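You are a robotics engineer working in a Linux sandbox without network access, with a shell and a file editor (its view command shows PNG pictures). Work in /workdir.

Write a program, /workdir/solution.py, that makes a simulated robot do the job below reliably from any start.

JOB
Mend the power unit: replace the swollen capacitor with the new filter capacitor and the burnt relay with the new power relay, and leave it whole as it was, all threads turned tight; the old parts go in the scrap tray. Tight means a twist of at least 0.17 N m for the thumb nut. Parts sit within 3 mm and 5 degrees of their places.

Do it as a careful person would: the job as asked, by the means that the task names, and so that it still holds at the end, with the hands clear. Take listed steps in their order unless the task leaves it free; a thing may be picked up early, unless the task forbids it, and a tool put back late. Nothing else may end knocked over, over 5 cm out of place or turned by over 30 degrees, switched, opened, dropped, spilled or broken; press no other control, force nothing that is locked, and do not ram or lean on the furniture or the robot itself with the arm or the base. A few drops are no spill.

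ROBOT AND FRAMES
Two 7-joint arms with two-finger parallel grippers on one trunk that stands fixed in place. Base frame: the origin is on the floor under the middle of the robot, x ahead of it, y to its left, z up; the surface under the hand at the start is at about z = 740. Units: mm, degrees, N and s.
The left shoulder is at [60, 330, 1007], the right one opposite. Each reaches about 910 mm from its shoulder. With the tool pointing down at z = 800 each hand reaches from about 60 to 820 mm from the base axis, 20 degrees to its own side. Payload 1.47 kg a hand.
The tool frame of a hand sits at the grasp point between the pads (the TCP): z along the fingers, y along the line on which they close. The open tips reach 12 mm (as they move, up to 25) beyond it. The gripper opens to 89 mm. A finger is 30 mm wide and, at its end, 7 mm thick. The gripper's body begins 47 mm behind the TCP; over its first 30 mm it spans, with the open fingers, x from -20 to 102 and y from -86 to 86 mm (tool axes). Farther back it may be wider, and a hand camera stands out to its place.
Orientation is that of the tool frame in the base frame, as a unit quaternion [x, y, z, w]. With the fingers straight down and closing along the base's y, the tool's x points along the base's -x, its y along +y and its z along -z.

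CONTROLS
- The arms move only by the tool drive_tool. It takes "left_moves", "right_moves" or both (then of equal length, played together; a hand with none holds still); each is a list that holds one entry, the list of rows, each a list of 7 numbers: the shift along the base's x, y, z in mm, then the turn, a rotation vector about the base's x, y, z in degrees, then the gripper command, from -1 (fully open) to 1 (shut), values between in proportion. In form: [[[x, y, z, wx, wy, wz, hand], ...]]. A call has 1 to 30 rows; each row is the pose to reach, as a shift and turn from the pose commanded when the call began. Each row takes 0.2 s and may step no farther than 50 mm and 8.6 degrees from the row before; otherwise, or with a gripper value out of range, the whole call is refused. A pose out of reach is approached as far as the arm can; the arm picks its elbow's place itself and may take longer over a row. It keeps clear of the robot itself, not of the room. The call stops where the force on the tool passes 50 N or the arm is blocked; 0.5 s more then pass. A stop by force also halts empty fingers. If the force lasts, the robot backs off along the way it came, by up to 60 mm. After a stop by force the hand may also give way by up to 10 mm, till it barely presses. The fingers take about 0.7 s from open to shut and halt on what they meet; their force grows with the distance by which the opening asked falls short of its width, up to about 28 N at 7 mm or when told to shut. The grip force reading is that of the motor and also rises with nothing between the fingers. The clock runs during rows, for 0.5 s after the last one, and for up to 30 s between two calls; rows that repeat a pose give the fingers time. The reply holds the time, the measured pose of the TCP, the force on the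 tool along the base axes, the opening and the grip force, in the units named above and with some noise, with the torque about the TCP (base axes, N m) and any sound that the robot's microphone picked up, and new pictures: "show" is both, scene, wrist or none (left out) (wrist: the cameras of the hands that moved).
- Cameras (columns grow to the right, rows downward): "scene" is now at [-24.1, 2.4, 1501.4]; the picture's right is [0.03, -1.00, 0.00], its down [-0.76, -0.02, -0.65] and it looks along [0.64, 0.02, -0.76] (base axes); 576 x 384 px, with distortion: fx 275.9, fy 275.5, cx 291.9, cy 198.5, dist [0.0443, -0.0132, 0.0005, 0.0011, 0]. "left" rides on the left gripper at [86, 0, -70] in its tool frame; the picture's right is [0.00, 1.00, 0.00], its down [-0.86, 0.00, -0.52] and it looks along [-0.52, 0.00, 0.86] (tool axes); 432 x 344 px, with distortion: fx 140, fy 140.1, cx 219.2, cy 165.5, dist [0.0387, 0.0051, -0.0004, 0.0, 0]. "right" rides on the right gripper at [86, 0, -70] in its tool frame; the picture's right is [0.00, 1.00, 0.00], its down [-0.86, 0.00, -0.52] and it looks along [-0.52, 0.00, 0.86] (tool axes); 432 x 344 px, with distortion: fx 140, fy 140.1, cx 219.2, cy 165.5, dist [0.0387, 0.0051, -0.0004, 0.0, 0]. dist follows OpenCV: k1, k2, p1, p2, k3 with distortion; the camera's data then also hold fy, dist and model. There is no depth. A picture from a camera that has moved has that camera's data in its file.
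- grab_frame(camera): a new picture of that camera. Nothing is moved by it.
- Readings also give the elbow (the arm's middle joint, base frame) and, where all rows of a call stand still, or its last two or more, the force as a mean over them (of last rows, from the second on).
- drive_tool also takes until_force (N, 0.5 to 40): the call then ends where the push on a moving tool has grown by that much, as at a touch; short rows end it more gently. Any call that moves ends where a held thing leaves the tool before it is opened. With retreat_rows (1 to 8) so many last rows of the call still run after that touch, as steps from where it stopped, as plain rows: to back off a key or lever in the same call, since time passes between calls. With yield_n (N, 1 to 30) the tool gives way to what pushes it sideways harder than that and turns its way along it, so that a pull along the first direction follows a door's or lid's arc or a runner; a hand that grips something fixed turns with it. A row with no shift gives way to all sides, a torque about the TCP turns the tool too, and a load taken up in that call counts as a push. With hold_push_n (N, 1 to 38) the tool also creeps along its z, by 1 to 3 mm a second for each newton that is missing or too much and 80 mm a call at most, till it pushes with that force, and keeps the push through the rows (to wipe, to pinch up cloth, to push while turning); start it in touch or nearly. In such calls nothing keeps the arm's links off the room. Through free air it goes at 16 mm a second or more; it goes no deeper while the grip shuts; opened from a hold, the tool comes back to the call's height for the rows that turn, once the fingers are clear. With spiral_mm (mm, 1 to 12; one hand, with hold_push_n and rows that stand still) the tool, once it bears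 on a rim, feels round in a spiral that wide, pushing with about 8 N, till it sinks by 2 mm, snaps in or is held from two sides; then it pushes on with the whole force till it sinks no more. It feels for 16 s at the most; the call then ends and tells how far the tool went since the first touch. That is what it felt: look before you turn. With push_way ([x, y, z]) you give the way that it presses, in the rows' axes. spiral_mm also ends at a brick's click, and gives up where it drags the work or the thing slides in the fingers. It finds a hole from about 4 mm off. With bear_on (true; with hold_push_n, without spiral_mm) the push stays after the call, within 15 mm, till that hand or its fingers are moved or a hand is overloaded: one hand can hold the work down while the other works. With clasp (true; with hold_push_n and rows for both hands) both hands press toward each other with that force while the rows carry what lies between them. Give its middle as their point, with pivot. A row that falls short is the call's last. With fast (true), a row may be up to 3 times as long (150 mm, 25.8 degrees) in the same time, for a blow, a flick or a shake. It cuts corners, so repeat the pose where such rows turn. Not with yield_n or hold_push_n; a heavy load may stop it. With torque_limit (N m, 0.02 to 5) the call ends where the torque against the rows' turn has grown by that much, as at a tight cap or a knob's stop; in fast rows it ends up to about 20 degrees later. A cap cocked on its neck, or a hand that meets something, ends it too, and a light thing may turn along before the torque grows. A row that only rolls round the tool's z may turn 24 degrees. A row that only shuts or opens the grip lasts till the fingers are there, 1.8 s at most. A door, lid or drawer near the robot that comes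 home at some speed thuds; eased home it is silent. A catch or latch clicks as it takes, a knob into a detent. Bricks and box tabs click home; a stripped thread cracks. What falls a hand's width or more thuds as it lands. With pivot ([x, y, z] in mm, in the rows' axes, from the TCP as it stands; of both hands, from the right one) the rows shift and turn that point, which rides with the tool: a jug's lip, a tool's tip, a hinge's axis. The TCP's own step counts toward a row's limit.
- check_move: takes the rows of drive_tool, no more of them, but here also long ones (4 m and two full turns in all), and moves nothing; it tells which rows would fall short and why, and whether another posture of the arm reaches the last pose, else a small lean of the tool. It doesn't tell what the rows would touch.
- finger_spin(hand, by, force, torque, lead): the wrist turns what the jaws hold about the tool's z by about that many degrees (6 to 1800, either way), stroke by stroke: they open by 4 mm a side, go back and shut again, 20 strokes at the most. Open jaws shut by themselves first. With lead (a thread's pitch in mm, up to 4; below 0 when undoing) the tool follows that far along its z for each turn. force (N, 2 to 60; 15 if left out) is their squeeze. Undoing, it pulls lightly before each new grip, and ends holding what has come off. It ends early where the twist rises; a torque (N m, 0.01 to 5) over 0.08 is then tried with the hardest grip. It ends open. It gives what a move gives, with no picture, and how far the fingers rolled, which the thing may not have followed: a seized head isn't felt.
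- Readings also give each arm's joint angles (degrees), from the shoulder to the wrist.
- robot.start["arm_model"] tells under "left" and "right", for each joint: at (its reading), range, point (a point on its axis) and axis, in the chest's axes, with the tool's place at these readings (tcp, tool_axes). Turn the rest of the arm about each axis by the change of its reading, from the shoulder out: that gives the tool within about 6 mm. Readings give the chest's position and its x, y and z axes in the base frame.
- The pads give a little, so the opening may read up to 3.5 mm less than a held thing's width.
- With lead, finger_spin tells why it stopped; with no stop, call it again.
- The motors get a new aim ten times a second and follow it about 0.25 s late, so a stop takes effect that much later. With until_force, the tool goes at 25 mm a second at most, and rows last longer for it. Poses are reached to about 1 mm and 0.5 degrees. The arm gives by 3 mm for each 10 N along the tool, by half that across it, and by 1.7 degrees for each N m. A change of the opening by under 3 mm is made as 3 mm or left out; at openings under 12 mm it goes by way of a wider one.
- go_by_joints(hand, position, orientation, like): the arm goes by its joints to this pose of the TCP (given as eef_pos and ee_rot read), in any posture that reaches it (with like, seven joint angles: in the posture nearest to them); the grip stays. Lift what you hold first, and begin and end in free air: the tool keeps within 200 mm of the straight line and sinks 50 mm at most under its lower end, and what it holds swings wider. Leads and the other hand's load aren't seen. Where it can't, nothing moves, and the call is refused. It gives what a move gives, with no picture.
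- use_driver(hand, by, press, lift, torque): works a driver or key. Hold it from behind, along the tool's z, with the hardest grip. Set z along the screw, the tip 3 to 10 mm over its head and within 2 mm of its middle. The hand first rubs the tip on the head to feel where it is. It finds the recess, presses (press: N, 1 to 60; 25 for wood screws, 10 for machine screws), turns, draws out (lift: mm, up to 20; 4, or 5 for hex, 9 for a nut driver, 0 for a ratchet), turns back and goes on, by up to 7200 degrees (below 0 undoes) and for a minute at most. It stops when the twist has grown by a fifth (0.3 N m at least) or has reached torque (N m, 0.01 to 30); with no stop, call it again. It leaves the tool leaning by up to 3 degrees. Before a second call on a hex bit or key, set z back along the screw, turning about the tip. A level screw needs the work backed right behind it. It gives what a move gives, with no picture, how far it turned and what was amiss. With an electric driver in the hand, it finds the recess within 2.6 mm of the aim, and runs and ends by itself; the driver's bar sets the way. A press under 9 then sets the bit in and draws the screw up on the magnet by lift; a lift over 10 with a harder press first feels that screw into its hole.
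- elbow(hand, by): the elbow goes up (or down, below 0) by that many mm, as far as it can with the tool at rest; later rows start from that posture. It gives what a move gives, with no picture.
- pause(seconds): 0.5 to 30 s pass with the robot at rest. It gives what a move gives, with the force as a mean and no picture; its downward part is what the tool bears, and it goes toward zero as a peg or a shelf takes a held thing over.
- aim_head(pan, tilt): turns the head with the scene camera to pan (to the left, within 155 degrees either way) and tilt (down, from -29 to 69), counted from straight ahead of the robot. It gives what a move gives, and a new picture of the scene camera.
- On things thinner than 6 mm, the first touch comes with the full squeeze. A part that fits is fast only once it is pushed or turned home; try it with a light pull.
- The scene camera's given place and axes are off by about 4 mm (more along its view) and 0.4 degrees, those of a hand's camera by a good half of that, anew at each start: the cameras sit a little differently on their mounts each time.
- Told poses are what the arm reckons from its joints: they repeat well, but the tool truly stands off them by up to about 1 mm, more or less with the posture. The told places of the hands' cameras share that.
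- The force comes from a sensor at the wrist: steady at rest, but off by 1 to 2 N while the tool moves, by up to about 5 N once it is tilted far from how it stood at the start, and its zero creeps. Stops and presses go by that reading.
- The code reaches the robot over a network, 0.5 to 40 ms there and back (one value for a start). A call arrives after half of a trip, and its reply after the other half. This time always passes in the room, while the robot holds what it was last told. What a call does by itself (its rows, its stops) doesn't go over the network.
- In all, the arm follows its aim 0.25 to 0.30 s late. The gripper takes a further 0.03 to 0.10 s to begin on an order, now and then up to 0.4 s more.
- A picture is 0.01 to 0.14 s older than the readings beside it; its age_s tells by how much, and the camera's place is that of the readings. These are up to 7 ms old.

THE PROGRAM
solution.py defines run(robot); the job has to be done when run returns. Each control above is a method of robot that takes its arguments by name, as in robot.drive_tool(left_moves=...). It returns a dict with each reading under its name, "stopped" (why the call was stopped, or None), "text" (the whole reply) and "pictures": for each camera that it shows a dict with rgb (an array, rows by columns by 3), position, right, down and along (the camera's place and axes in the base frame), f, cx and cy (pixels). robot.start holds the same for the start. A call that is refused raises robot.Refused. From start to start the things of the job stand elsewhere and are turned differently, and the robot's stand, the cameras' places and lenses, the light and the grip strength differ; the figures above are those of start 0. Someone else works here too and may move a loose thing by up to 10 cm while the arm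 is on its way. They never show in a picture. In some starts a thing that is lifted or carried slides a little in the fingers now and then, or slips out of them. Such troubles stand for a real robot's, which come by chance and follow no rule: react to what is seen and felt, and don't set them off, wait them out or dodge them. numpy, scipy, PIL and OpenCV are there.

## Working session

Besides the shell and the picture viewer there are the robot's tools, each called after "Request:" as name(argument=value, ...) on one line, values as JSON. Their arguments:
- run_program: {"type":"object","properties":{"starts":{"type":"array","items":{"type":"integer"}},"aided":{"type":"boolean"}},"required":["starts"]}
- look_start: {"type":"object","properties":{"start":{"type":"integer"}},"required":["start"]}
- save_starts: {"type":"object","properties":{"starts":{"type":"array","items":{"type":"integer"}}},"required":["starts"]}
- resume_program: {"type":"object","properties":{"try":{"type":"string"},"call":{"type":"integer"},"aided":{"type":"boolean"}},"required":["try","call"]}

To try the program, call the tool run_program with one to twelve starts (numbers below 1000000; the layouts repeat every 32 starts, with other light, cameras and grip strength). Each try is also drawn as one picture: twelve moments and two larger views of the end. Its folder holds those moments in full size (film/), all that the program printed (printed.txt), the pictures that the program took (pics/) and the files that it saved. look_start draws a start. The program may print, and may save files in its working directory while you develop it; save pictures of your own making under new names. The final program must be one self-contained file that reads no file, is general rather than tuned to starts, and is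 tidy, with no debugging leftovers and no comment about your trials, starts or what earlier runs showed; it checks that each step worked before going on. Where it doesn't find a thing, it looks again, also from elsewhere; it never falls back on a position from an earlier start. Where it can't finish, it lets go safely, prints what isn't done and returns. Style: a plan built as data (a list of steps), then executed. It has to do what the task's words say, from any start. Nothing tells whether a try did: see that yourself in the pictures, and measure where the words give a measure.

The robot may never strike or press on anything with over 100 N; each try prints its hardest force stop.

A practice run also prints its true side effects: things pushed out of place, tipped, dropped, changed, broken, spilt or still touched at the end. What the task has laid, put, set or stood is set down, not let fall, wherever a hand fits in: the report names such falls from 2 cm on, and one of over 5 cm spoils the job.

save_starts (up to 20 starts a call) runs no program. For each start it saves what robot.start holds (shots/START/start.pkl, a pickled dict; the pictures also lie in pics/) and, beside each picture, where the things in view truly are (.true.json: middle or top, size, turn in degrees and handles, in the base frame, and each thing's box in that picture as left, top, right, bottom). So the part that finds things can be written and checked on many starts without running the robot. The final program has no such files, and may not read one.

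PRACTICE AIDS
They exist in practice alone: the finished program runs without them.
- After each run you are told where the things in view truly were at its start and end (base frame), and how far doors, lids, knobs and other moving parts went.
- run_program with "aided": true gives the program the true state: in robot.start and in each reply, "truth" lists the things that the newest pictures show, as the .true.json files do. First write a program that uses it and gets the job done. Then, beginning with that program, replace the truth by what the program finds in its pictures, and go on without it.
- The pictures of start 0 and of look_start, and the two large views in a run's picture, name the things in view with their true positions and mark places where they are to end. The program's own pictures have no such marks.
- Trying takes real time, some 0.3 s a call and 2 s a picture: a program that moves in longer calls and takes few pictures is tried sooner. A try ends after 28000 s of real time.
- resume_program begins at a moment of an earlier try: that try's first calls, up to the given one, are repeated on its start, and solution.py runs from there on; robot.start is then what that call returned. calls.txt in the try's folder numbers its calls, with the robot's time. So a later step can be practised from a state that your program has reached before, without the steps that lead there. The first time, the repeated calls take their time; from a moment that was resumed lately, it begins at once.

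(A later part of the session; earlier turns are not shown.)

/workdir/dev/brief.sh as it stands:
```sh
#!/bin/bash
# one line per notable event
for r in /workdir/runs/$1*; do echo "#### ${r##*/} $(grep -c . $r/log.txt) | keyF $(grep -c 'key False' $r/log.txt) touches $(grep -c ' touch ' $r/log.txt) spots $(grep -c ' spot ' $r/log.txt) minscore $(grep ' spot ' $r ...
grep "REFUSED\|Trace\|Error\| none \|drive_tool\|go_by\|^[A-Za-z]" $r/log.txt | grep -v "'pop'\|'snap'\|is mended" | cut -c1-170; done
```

Request:
run_program(starts=[352,354,356,358,359,360,364,366,369,371,372,379])

```text
start 352: the program ran to its end; ended at 867 s after 339 calls; force stops 0; side effects: none; picture: runs/057_start352/film.png
truly, at the start (base frame, mm): vented guard middle [615.0, 32.0, 795.0], turned -90.0 degrees; filter capacitor middle [683.0, 349.0, 755.0], turned -145.0 degrees; power relay middle [520.0, 245.0, 753.0], turned -159.0 degrees; thumb nut middle [615.0, 32.0, 829.0], turned -90.0 degrees; swollen capacitor middle [646.0, 32.0, 791.0], turned -90.0 degrees; burnt relay middle [584.0, 32.0, 788.0], turned -90.0 degrees; psu scrap top [558.0, -181.0, 744.0], turned -19.0 degrees; scrap tray middle [558.0, -181.0, 751.0], turned -19.0 degrees; power unit middle [615.0, 80.0, 785.0], turned -90.0 degrees; spares holder middle [702.0, 265.0, 747.0], turned -92.0 degrees; microfibre cloth middle [573.0, -512.0, 853.0], its own corners [[480.0, -415.0, 853.0], [474.0, -600.0, 853.0], [660.0, -607.0, 853.0], [666.0, -422.0, 853.0]], 100% lying open
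truly, at the end (base frame, mm): vented guard middle [613.0, 31.0, 795.0], turned -91.0 degrees; power relay middle [582.0, 31.0, 788.0], turned -91.0 degrees; thumb nut middle [613.0, 31.0, 829.0], turned -134.0 degrees; swollen capacitor middle [580.0, -187.0, 759.0], turned -108.0 degrees; burnt relay middle [520.0, -178.0, 763.0], turned -109.0 degrees; psu scrap top [559.0, -181.0, 744.0], turned -19.0 degrees; scrap tray middle [559.0, -181.0, 751.0], turned -19.0 degrees; microfibre cloth middle [573.0, -512.0, 853.0], its own corners [[480.0, -415.0, 853.0], [474.0, -600.0, 853.0], [660.0, -607.0, 853.0], [666.0, -422.0, 853.0]], 100% lying open; power unit middle [614.0, 79.0, 785.0], turned -91.0 degrees; spares holder middle [702.0, 265.0, 747.0], turned -92.0 degrees
The power unit is mended.

start 354: the program ran to its end; ended at 836 s after 389 calls; force stops 0; side effects: none; picture: runs/057_start354/film.png
truly, at the start (base frame, mm): vented guard middle [665.0, 32.0, 795.0], turned -90.0 degrees; filter capacitor middle [545.0, 52.0, 755.0], turned 151.0 degrees; power relay middle [524.0, 256.0, 753.0], turned -87.0 degrees; thumb nut middle [665.0, 32.0, 829.0], turned -90.0 degrees; burnt relay middle [634.0, 32.0, 788.0], turned -90.0 degrees; psu scrap top [653.0, -182.0, 744.0], turned -14.0 degrees; scrap tray middle [653.0, -182.0, 751.0], turned -14.0 degrees; power unit middle [665.0, 80.0, 785.0], turned -90.0 degrees
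truly, at the end (base frame, mm): vented guard middle [663.0, 31.0, 795.0], turned -91.0 degrees; power relay middle [632.0, 32.0, 788.0], turned -91.0 degrees; thumb nut middle [662.0, 31.0, 829.0], turned -121.0 degrees; swollen capacitor middle [680.0, -188.0, 759.0], turned -104.0 degrees; burnt relay middle [618.0, -171.0, 763.0], turned -104.0 degrees; psu scrap top [655.0, -182.0, 744.0], turned -14.0 degrees; microfibre cloth middle [623.0, -512.0, 853.0], its own corners [[530.0, -414.0, 853.0], [524.0, -600.0, 853.0], [710.0, -607.0, 853.0], [716.0, -421.0, 853.0]], 100% lying open; scrap tray middle [655.0, -182.0, 751.0], turned -14.0 degrees; power unit middle [663.0, 79.0, 785.0], turned -91.0 degrees; spares holder middle [720.0, 315.0, 747.0], turned -97.0 degrees
plug in the filter capacitor: the right arm has no free way to [545. 104. 831.]
The power unit is mended.

start 356: the program ran to its end; ended at 825 s after 369 calls; force stops 0; side effects: none; picture: runs/057_start356/film.png
truly, at the start (base frame, mm): vented guard middle [665.0, 32.0, 795.0], turned -90.0 degrees; filter capacitor middle [571.0, 207.0, 755.0], turned 178.0 degrees; power relay middle [523.0, 306.0, 753.0], turned -55.0 degrees; thumb nut middle [665.0, 32.0, 829.0], turned -90.0 degrees; psu scrap top [700.0, -185.0, 744.0], turned -29.0 degrees; scrap tray middle [700.0, -185.0, 751.0], turned -29.0 degrees; power unit middle [665.0, 80.0, 785.0], turned -90.0 degrees; spares holder middle [709.0, 288.0, 747.0], turned -110.0 degrees; microfibre cloth middle [623.0, -512.0, 853.0], its own corners [[530.0, -415.0, 853.0], [524.0, -600.0, 853.0], [710.0, -607.0, 853.0], [716.0, -422.0, 853.0]], 100% lying open
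truly, at the end (base frame, mm): vented guard middle [663.0, 31.0, 795.0], turned -91.0 degrees; power relay middle [631.0, 31.0, 788.0], turned -91.0 degrees; thumb nut middle [662.0, 31.0, 829.0], turned -127.0 degrees; swollen capacitor middle [677.0, -171.0, 759.0], turned -119.0 degrees; burnt relay middle [725.0, -199.0, 763.0], turned -119.0 degrees; psu scrap top [700.0, -184.0, 744.0], turned -29.0 degrees; microfibre cloth middle [623.0, -512.0, 853.0], its own corners [[530.0, -415.0, 853.0], [524.0, -600.0, 853.0], [710.0, -607.0, 853.0], [716.0, -422.0, 853.0]], 100% lying open; power unit middle [663.0, 79.0, 785.0], turned -91.0 degrees; spares holder middle [709.0, 288.0, 747.0], turned -110.0 degrees; scrap tray middle [700.0, -184.0, 751.0], turned -29.0 degrees
truly, parts that move: socket clamp turns from 0 (shut) to 105 (open) degrees: -0 at the start, -0 to -0 on the way, -0 at the end
The power unit is mended.

start 358: the program ran to its end; ended at 839 s after 354 calls; force stops 0; side effects: none; picture: runs/057_start358/film.png
truly, at the start (base frame, mm): vented guard middle [665.0, 32.0, 795.0], turned -90.0 degrees; filter capacitor middle [606.0, 262.0, 755.0], turned 11.0 degrees; power relay middle [527.0, 95.0, 753.0], turned 68.0 degrees; thumb nut middle [665.0, 32.0, 829.0], turned -90.0 degrees; swollen capacitor middle [696.0, 32.0, 791.0], turned -90.0 degrees; burnt relay middle [634.0, 32.0, 788.0], turned -90.0 degrees; psu scrap top [628.0, -147.0, 744.0], turned -8.0 degrees; spares holder middle [688.0, 276.0, 747.0], turned -91.0 degrees; scrap tray middle [628.0, -147.0, 751.0], turned -8.0 degrees; power unit middle [665.0, 80.0, 785.0], turned -90.0 degrees
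truly, at the end (base frame, mm): vented guard middle [663.0, 31.0, 795.0], turned -91.0 degrees; power relay middle [631.0, 32.0, 788.0], turned -91.0 degrees; thumb nut middle [662.0, 31.0, 829.0], turned -153.0 degrees; swollen capacitor middle [654.0, -149.0, 759.0], turned -98.0 degrees; burnt relay middle [594.0, -143.0, 763.0], turned -98.0 degrees; psu scrap top [629.0, -147.0, 744.0], turned -8.0 degrees; microfibre cloth middle [623.0, -512.0, 853.0], its own corners [[530.0, -415.0, 853.0], [524.0, -600.0, 853.0], [710.0, -607.0, 853.0], [716.0, -422.0, 853.0]], 100% lying open; scrap tray middle [629.0, -147.0, 751.0], turned -8.0 degrees; spares holder middle [689.0, 275.0, 747.0], turned -91.0 degrees; power unit middle [663.0, 79.0, 785.0], turned -91.0 degrees
The power unit is mended.

start 359: the program ran to its end; ended at 832 s after 357 calls; force stops 0; side effects: none; picture: runs/057_start359/film.png
truly, at the start (base frame, mm): vented guard middle [615.0, 32.0, 795.0], turned -90.0 degrees; filter capacitor middle [483.0, 185.0, 755.0], turned 99.0 degrees; power relay middle [726.0, 142.0, 753.0], turned -126.0 degrees; thumb nut middle [615.0, 32.0, 829.0], turned -90.0 degrees; burnt relay middle [584.0, 32.0, 788.0], turned -90.0 degrees; psu scrap top [633.0, -167.0, 744.0], turned -1.0 degrees; power unit middle [615.0, 80.0, 785.0], turned -90.0 degrees; spares holder middle [662.0, 308.0, 747.0], turned -109.0 degrees; scrap tray middle [633.0, -167.0, 751.0], turned -1.0 degrees
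truly, at the end (base frame, mm): vented guard middle [612.0, 30.0, 795.0], turned -92.0 degrees; power relay middle [581.0, 31.0, 788.0], turned -91.0 degrees; thumb nut middle [612.0, 30.0, 829.0], turned -109.0 degrees; swollen capacitor middle [659.0, -167.0, 759.0], turned -91.0 degrees; burnt relay middle [599.0, -167.0, 763.0], turned -91.0 degrees; psu scrap top [633.0, -167.0, 744.0], turned -1.0 degrees; microfibre cloth middle [573.0, -512.0, 853.0], its own corners [[480.0, -414.0, 853.0], [474.0, -600.0, 853.0], [660.0, -607.0, 853.0], [666.0, -421.0, 853.0]], 100% lying open; power unit middle [613.0, 78.0, 785.0], turned -91.0 degrees; scrap tray middle [633.0, -167.0, 751.0], turned -1.0 degrees; spares holder middle [662.0, 308.0, 747.0], turned -109.0 degrees
The power unit is mended.

start 360: the program ran to its end; ended at 898 s after 418 calls; force stops 0; side effects: none; picture: runs/057_start360/film.png
truly, at the start (base frame, mm): vented guard middle [665.0, 32.0, 795.0], turned -90.0 degrees; filter capacitor middle [542.0, 106.0, 755.0], turned -28.0 degrees; power relay middle [549.0, 221.0, 753.0], turned 58.0 degrees; thumb nut middle [665.0, 32.0, 829.0], turned -90.0 degrees; burnt relay middle [634.0, 32.0, 788.0], turned -90.0 degrees; psu scrap top [691.0, -149.0, 744.0], turned -16.0 degrees
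truly, at the end (base frame, mm): vented guard middle [663.0, 31.0, 795.0], turned -91.0 degrees; power relay middle [632.0, 32.0, 788.0], turned -91.0 degrees; thumb nut middle [663.0, 31.0, 829.0], turned 130.0 degrees; swollen capacitor middle [668.0, -144.0, 759.0], turned -104.0 degrees; burnt relay middle [713.0, -173.0, 763.0], turned -106.0 degrees; psu scrap top [691.0, -149.0, 744.0], turned -16.0 degrees; microfibre cloth middle [623.0, -512.0, 853.0], its own corners [[530.0, -415.0, 853.0], [524.0, -600.0, 853.0], [710.0, -607.0, 853.0], [716.0, -422.0, 853.0]], 100% lying open; spares holder middle [684.0, 287.0, 747.0], turned -62.0 degrees; power unit middle [664.0, 79.0, 785.0], turned -91.0 degrees; scrap tray middle [691.0, -149.0, 751.0], turned -16.0 degrees
take the thumb nut off: the thumb nut slipped out of the left hand
plug in the filter capacitor: the right arm has no free way to [545.  99. 851.]
The power unit is mended.

start 364: the program ran to its end; ended at 851 s after 372 calls; force stops 0; side effects: none; picture: runs/057_start364/film.png
truly, at the start (base frame, mm): vented guard middle [665.0, 32.0, 795.0], turned -90.0 degrees; filter capacitor middle [700.0, 331.0, 755.0], turned 11.0 degrees; power relay middle [539.0, 232.0, 753.0], turned 58.0 degrees; thumb nut middle [665.0, 32.0, 829.0], turned -90.0 degrees; burnt relay middle [634.0, 32.0, 788.0], turned -90.0 degrees; psu scrap top [667.0, -174.0, 744.0], turned -16.0 degrees; scrap tray middle [667.0, -174.0, 751.0], turned -16.0 degrees; spares holder middle [658.0, 259.0, 747.0], turned -72.0 degrees; power unit middle [665.0, 80.0, 785.0], turned -90.0 degrees
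truly, at the end (base frame, mm): vented guard middle [664.0, 32.0, 795.0], turned -91.0 degrees; power relay middle [633.0, 32.0, 788.0], turned -91.0 degrees; thumb nut middle [664.0, 31.0, 829.0], turned -125.0 degrees; swollen capacitor middle [691.0, -181.0, 759.0], turned -106.0 degrees; burnt relay middle [635.0, -165.0, 763.0], turned -105.0 degrees; psu scrap top [668.0, -174.0, 744.0], turned -16.0 degrees; microfibre cloth middle [623.0, -512.0, 853.0], its own corners [[530.0, -415.0, 853.0], [524.0, -600.0, 853.0], [710.0, -607.0, 853.0], [716.0, -422.0, 853.0]], 100% lying open; spares holder middle [658.0, 259.0, 747.0], turned -72.0 degrees; scrap tray middle [668.0, -174.0, 751.0], turned -16.0 degrees; power unit middle [664.0, 79.0, 785.0], turned -91.0 degrees
The power unit is mended.

start 366: the program ran to its end; ended at 859 s after 379 calls; force stops 0; side effects: none; picture: runs/057_start366/film.png
truly, at the start (base frame, mm): vented guard middle [665.0, 82.0, 795.0], turned -90.0 degrees; filter capacitor middle [626.0, 407.0, 755.0], turned -47.0 degrees; power relay middle [770.0, 262.0, 753.0], turned -54.0 degrees; thumb nut middle [665.0, 82.0, 829.0], turned -90.0 degrees; psu scrap top [672.0, -65.0, 744.0], turned 28.0 degrees; spares holder middle [630.0, 288.0, 747.0], turned -91.0 degrees; power unit middle [665.0, 130.0, 785.0], turned -90.0 degrees; scrap tray middle [672.0, -65.0, 751.0], turned 28.0 degrees; microfibre cloth middle [623.0, -462.0, 853.0], its own corners [[530.0, -365.0, 853.0], [524.0, -550.0, 853.0], [710.0, -557.0, 853.0], [716.0, -372.0, 853.0]], 100% lying open
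truly, at the end (base frame, mm): vented guard middle [663.0, 81.0, 795.0], turned -91.0 degrees; power relay middle [632.0, 81.0, 789.0], turned -91.0 degrees; thumb nut middle [663.0, 81.0, 829.0], turned -126.0 degrees; swollen capacitor middle [695.0, -53.0, 759.0], turned -61.0 degrees; burnt relay middle [635.0, -66.0, 757.0], turned -74.0 degrees; psu scrap top [673.0, -64.0, 744.0], turned 29.0 degrees; microfibre cloth middle [623.0, -462.0, 853.0], its own corners [[530.0, -365.0, 853.0], [524.0, -550.0, 853.0], [710.0, -557.0, 853.0], [716.0, -372.0, 853.0]], 100% lying open; spares holder middle [630.0, 288.0, 747.0], turned -91.0 degrees; power unit middle [664.0, 129.0, 785.0], turned -91.0 degrees; scrap tray middle [673.0, -64.0, 751.0], turned 29.0 degrees
take the thumb nut off: the thumb nut slipped out of the left hand
plug in the filter capacitor: the filter capacitor slipped out of the left hand
The power unit is mended.

start 369: the program ran to its end; ended at 893 s after 394 calls; force stops 0; side effects: none; picture: runs/057_start369/film.png
truly, at the start (base frame, mm): vented guard middle [615.0, 82.0, 795.0], turned -90.0 degrees; filter capacitor middle [487.0, 102.0, 755.0], turned -160.0 degrees; power relay middle [737.0, 202.0, 753.0], turned -106.0 degrees; thumb nut middle [615.0, 82.0, 829.0], turned -90.0 degrees; burnt relay middle [584.0, 82.0, 788.0], turned -90.0 degrees; psu scrap top [631.0, -105.0, 744.0], turned -7.0 degrees; scrap tray middle [631.0, -105.0, 751.0], turned -7.0 degrees; power unit middle [615.0, 130.0, 785.0], turned -90.0 degrees; microfibre cloth middle [573.0, -462.0, 853.0], its own corners [[480.0, -365.0, 853.0], [474.0, -550.0, 853.0], [660.0, -557.0, 853.0], [666.0, -372.0,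 853.0]], 100% lying open; spares holder middle [667.0, 340.0, 747.0], turned -101.0 degrees
truly, at the end (base frame, mm): vented guard middle [613.0, 81.0, 795.0], turned -91.0 degrees; filter capacitor middle [644.0, 80.0, 791.0], turned -91.0 degrees; power relay middle [582.0, 81.0, 788.0], turned -91.0 degrees; thumb nut middle [613.0, 81.0, 829.0], turned 56.0 degrees; swollen capacitor middle [663.0, -104.0, 759.0], turned -97.0 degrees; burnt relay middle [608.0, -100.0, 757.0], turned -98.0 degrees; psu scrap top [632.0, -105.0, 744.0], turned -7.0 degrees; microfibre cloth middle [573.0, -462.0, 853.0], its own corners [[480.0, -365.0, 853.0], [474.0, -550.0, 853.0], [660.0, -557.0, 853.0], [666.0, -372.0, 853.0]], 100% lying open; power unit middle [614.0, 129.0, 785.0], turned -91.0 degrees; scrap tray middle [632.0, -105.0, 751.0], turned -7.0 degrees; spares holder middle [667.0, 340.0, 747.0], turned -101.0 degrees
plug in the filter capacitor: the filter capacitor slipped out of the left hand
The power unit is mended.

start 371: the program ran to its end; ended at 4186 s after 691 calls; force stops 0; side effects: none; picture: runs/057_start371/film.png
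truly, at the start (base frame, mm): vented guard middle [615.0, 82.0, 795.0], turned -90.0 degrees; filter capacitor middle [483.0, 162.0, 755.0], turned 15.0 degrees; power relay middle [479.0, 73.0, 753.0], turned -54.0 degrees; thumb nut middle [615.0, 82.0, 829.0], turned -90.0 degrees; burnt relay middle [584.0, 82.0, 788.0], turned -90.0 degrees; psu scrap top [543.0, -73.0, 744.0], turned 30.0 degrees; scrap tray middle [543.0, -73.0, 751.0], turned 30.0 degrees; power unit middle [615.0, 130.0, 785.0], turned -90.0 degrees
truly, at the end (base frame, mm): vented guard middle [611.0, 80.0, 795.0], turned -92.0 degrees; filter capacitor middle [642.0, 79.0, 791.0], turned -92.0 degrees; power relay middle [580.0, 81.0, 788.0], turned -92.0 degrees; thumb nut middle [611.0, 80.0, 829.0], turned -68.0 degrees; swollen capacitor middle [580.0, -87.0, 759.0], turned 122.0 degrees; burnt relay middle [513.0, -88.0, 763.0], turned -60.0 degrees; psu scrap top [544.0, -72.0, 744.0], turned 30.0 degrees; microfibre cloth middle [573.0, -462.0, 853.0], its own corners [[480.0, -364.0, 853.0], [474.0, -550.0, 853.0], [660.0, -557.0, 853.0], [666.0, -371.0, 853.0]], 100% lying open; scrap tray middle [544.0, -72.0, 751.0], turned 30.0 degrees; power unit middle [612.0, 128.0, 785.0], turned -92.0 degrees; spares holder middle [673.0, 331.0, 747.0], turned -101.0 degrees
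screw the thumb nut tight: the thumb nut jams before it is down
screw the thumb nut tight: the thumb nut jams before it is down
screw the thumb nut tight: the thumb nut jams before it is down
screw the thumb nut tight: the thumb nut jams before it is down
screw the thumb nut tight: the thumb nut jams before it is down
screw the thumb nut tight: the thumb nut jams before it is down
screw the thumb nut tight: the thumb nut jams before it is down
screw the thumb nut tight: the thumb nut jams before it is down
screw the thumb nut tight: the thumb nut jams before it is down
screw the thumb nut tight: the thumb nut jams before it is down
Can't screw the thumb nut tight: 10 attempts went wrong.
Not done: screw the thumb nut tight; take the hands clear

start 372: the program ran to its end; ended at 804 s after 361 calls; force stops 0; side effects: none; picture: runs/057_start372/film.png
truly, at the start (base frame, mm): vented guard middle [615.0, 82.0, 795.0], turned -90.0 degrees; filter capacitor middle [498.0, 284.0, 755.0], turned -60.0 degrees; power relay middle [656.0, 314.0, 753.0], turned -39.0 degrees; thumb nut middle [615.0, 82.0, 829.0], turned -90.0 degrees; swollen capacitor middle [646.0, 82.0, 791.0], turned -90.0 degrees; burnt relay middle [584.0, 82.0, 788.0], turned -90.0 degrees; psu scrap top [574.0, -127.0, 744.0], turned 7.0 degrees; scrap tray middle [574.0, -127.0, 751.0], turned 7.0 degrees; spares holder middle [527.0, 345.0, 747.0], turned -108.0 degrees; power unit middle [615.0, 130.0, 785.0], turned -90.0 degrees; microfibre cloth middle [573.0, -462.0, 853.0], its own corners [[480.0, -364.0, 853.0], [474.0, -550.0, 853.0], [660.0, -557.0, 853.0], [666.0, -371.0, 853.0]], 100% lying open; leaflet middle [851.0, 222.0, 873.0], turned -105.0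 degrees
truly, at the end (base frame, mm): vented guard middle [614.0, 81.0, 795.0], turned -91.0 degrees; power relay middle [583.0, 82.0, 788.0], turned -91.0 degrees; thumb nut middle [613.0, 81.0, 829.0], turned 74.0 degrees; swollen capacitor middle [601.0, -123.0, 759.0], turned -83.0 degrees; burnt relay middle [541.0, -131.0, 763.0], turned -83.0 degrees; psu scrap top [576.0, -126.0, 744.0], turned 7.0 degrees; spares holder middle [527.0, 345.0, 747.0], turned -108.0 degrees; microfibre cloth middle [573.0, -462.0, 853.0], its own corners [[480.0, -364.0, 853.0], [474.0, -550.0, 853.0], [660.0, -557.0, 853.0], [666.0, -371.0, 853.0]], 100% lying open; scrap tray middle [576.0, -126.0, 751.0], turned 7.0 degrees; power unit middle [614.0, 129.0, 785.0], turned -91.0 degrees
truly, parts that move: socket clamp turns from 0 (shut) to 105 (open) degrees: -0 at the start, -0 to -0 on the way, -0 at the end
The power unit is mended.

start 379: the program ran to its end; ended at 931 s after 432 calls; force stops 0; side effects: none; picture: runs/057_start379/film.png
truly, at the start (base frame, mm): vented guard middle [615.0, 32.0, 795.0], turned -90.0 degrees; filter capacitor middle [731.0, 74.0, 755.0], turned -150.0 degrees; power relay middle [600.0, 275.0, 758.0], turned -56.0 degrees; thumb nut middle [615.0, 32.0, 829.0], turned -90.0 degrees; swollen capacitor middle [646.0, 32.0, 791.0], turned -90.0 degrees; burnt relay middle [584.0, 32.0, 788.0], turned -90.0 degrees; psu scrap top [538.0, -91.0, 744.0], turned 2.0 degrees; spares holder middle [585.0, 304.0, 747.0], turned -86.0 degrees; scrap tray middle [538.0, -91.0, 751.0], turned 2.0 degrees; power unit middle [615.0, 80.0, 785.0], turned -90.0 degrees; microfibre cloth middle [573.0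, -512.0, 853.0], its own corners [[480.0, -415.0, 853.0], [474.0, -600.0, 853.0], [660.0, -607.0, 853.0], [666.0, -422.0, 853.0]], 100% lying open
truly, at the end (base frame, mm): vented guard middle [614.0, 31.0, 795.0], turned -91.0 degrees; power relay middle [582.0, 32.0, 788.0], turned -91.0 degrees; thumb nut middle [613.0, 31.0, 829.0], turned -121.0 degrees; swollen capacitor middle [586.0, -96.0, 759.0], turned -87.0 degrees; burnt relay middle [512.0, -93.0, 763.0], turned -88.0 degrees; psu scrap top [547.0, -93.0, 744.0], turned 2.0 degrees; microfibre cloth middle [573.0, -512.0, 853.0], its own corners [[480.0, -415.0, 853.0], [474.0, -600.0, 853.0], [660.0, -607.0, 853.0], [666.0, -422.0, 853.0]], 100% lying open; spares holder middle [585.0, 305.0, 747.0], turned -86.0 degrees; scrap tray middle [547.0, -93.0, 751.0], turned 2.0 degrees; power unit middle [614.0, 79.0, 785.0], turned -91.0 degrees
truly, parts that move: socket clamp turns from 0 (shut) to 105 (open) degrees: -0 at the start, -0 to -0 on the way, -0 at the end
plug in the power relay: the power relay has swung round between the fingers
The power unit is mended.
```

```bash
cd /workdir; dev/brief.sh 057 | cut -c1-160; grep -h "tight test" runs/057_*/log.txt | cut -c1-32 | sort | uniq -c
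```

```text
#### 057_start352 157 | keyF 1 touches 6 spots 25 minscore 0.84 1.06  | left:use left:use left:use left:use 
#### 057_start354 168 | keyF 3 touches 6 spots 25 minscore 0.85 1.04  | left:use left:use left:use left:use 
[120 348s] REFUSED go_by_joints it found no way there; nothing moved [  41.    14.6   30.8  139.9  -27.8   72.4 -143.6] {'position': array([  69.3, -149.5,  741
[120 348s] REFUSED go_by_joints it found no way there; nothing moved [  41.    14.6   30.8  139.9  -27.8   72.4 -143.6] {'position': array([176.7, -21.9, 739.7]
[120 348s] REFUSED go_by_joints it found no way there; nothing moved [  41.    14.6   30.8  139.9  -27.8   72.4 -143.6] {'position': array([165.8,   7. , 734.1]
plug in the filter capacitor: the right arm has no free way to [545. 104. 831.]
#### 057_start356 162 | keyF 3 touches 6 spots 25 minscore 0.89 0.95  | left:use left:use left:use left:use 
#### 057_start358 160 | keyF 1 touches 6 spots 25 minscore 0.95 1.19  | left:use left:use left:use left:use 
#### 057_start359 159 | keyF 1 touches 6 spots 25 minscore 0.81 0.83  | left:use left:use left:use left:use 
#### 057_start360 184 | keyF 1 touches 6 spots 34 minscore 0.89 1.09  | left:use left:use left:use left:move left:use left:use 
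[27 209s] drive_tool {} stopped in row 10 (left hand): the held thing left the tool; the commanded pose is now the measured one z 861.7 w 0.0
take the thumb nut off: the thumb nut slipped out of the left hand
[139 378s] REFUSED go_by_joints it found no way there; nothing moved [  40.1   13.3   31.6  140.5  -27.5   72.9 -143.1] {'position': array([  73.3, -154.3,  746
[139 378s] REFUSED go_by_joints it found no way there; nothing moved [  40.1   13.3   31.6  140.5  -27.5   72.9 -143.1] {'position': array([177.8, -26.3, 746.2]
[139 378s] REFUSED go_by_joints it found no way there; nothing moved [  40.1   13.3   31.6  140.5  -27.5   72.9 -143.1] {'position': array([166.7,   3.4, 741.1]
plug in the filter capacitor: the right arm has no free way to [545.  99. 851.]
#### 057_start364 169 | keyF 1 touches 6 spots 28 minscore 0.92 1.07  | left:move left:use left:use left:use left:use 
#### 057_start366 177 | keyF 1 touches 6 spots 31 minscore 0.8 0.9  | left:use left:use left:use left:use left:use 
[29 216s] drive_tool {} stopped in row 9 (left hand): the held thing left the tool; the commanded pose is now the measured one z 787.3 w 0.0
take the thumb nut off: the thumb nut slipped out of the left hand
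[120 356s] drive_tool {} stopped in row 24 (left hand): the held thing left the tool; the commanded pose is now the measured one z 804.8 w 0.0
plug in the filter capacitor: the filter capacitor slipped out of the left hand
#### 057_start369 173 | keyF 3 touches 6 spots 28 minscore 0.96 1.04  | left:use left:use left:use left:use left:use 
plug in the filter capacitor: the filter capacitor slipped out of the left hand
#### 057_start371 284 | keyF 1 touches 24 spots 45 minscore 0.91 1.04  | left:move left:use left:use left:use left:use 
screw the thumb nut tight: the thumb nut jams before it is down
screw the thumb nut tight: the thumb nut jams before it is down
screw the thumb nut tight: the thumb nut jams before it is down
screw the thumb nut tight: the thumb nut jams before it is down
screw the thumb nut tight: the thumb nut jams before it is down
screw the thumb nut tight: the thumb nut jams before it is down
screw the thumb nut tight: the thumb nut jams before it is down
screw the thumb nut tight: the thumb nut jams before it is down
screw the thumb nut tight: the thumb nut jams before it is down
screw the thumb nut tight: the thumb nut jams before it is down
Can't screw the thumb nut tight: 10 attempts went wrong.
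Not done: screw the thumb nut tight; take the hands clear
#### 057_start372 161 | keyF 3 touches 6 spots 25 minscore 0.93 1.08  | left:use left:use left:use left:use 
#### 057_start379 185 | keyF 9 touches 6 spots 27 minscore 0.88 0.93  | left:use left:use left:use left:use left:use 
plug in the power relay: the power relay has swung round between the fingers
      5    tight test stopped in row 2 (
      1    tight test stopped in row 24 
      5    tight test stopped in row 3 (
```

```bash
cd /workdir; ls; ls dev
```

```text
dev
pics
runs
shots
solution.py
start0
v
a1.py
avg.py
ba.py
brief.sh
build.sh
cat.pkl
dbg.py
ds.py
e.py
e1.py
e2.py
e3.py
e4.py
e5.py
e6.py
e7.py
e8.py
e9.py
ec.py
ef.py
fake.py
fb.py
g1.py
g2.py
g3.py
g4.py
gb.py
geo.py
hb.pkl
hb.py
hb2.pkl
hb2.py
hb3.py
hb4.py
hb5.py
kb.py
kb2.py
kb3.py
kb4.pkl
kb4.py
kb5.py
kin.py
layouts.pkl
lb.py
lg.sh
lib0.py
mont.py
nb.py
parts.py
pb.py
quick.py
rb.py
rb2.py
rec.py
recall.sh
resume.py
sb.pkl
sb.py
sb2.py
show.py
sim.py
simall.sh
src
src_v1
src_v10
src_v2
src_v3
src_v4
src_v5a
src_v6
src_v7
src_v8
src_v9
sub.py
sw.pkl
sw.py
sw2.py
sw3.pkl
sw3.py
sw4.py
t1.py
t10.py
t11.py
t12.py
t13.py
t14.py
t15.py
t16.py
t2.py
t3.py
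t4.py
t5.py
t6.py
t7.py
t8.py
t9.py
truth.py
u1.py
u2.py
ub.py
vis.py
x1.py
x2.py
x3.py
x4.py
x5.py
x6.py
x7.py
x_peck.py
```

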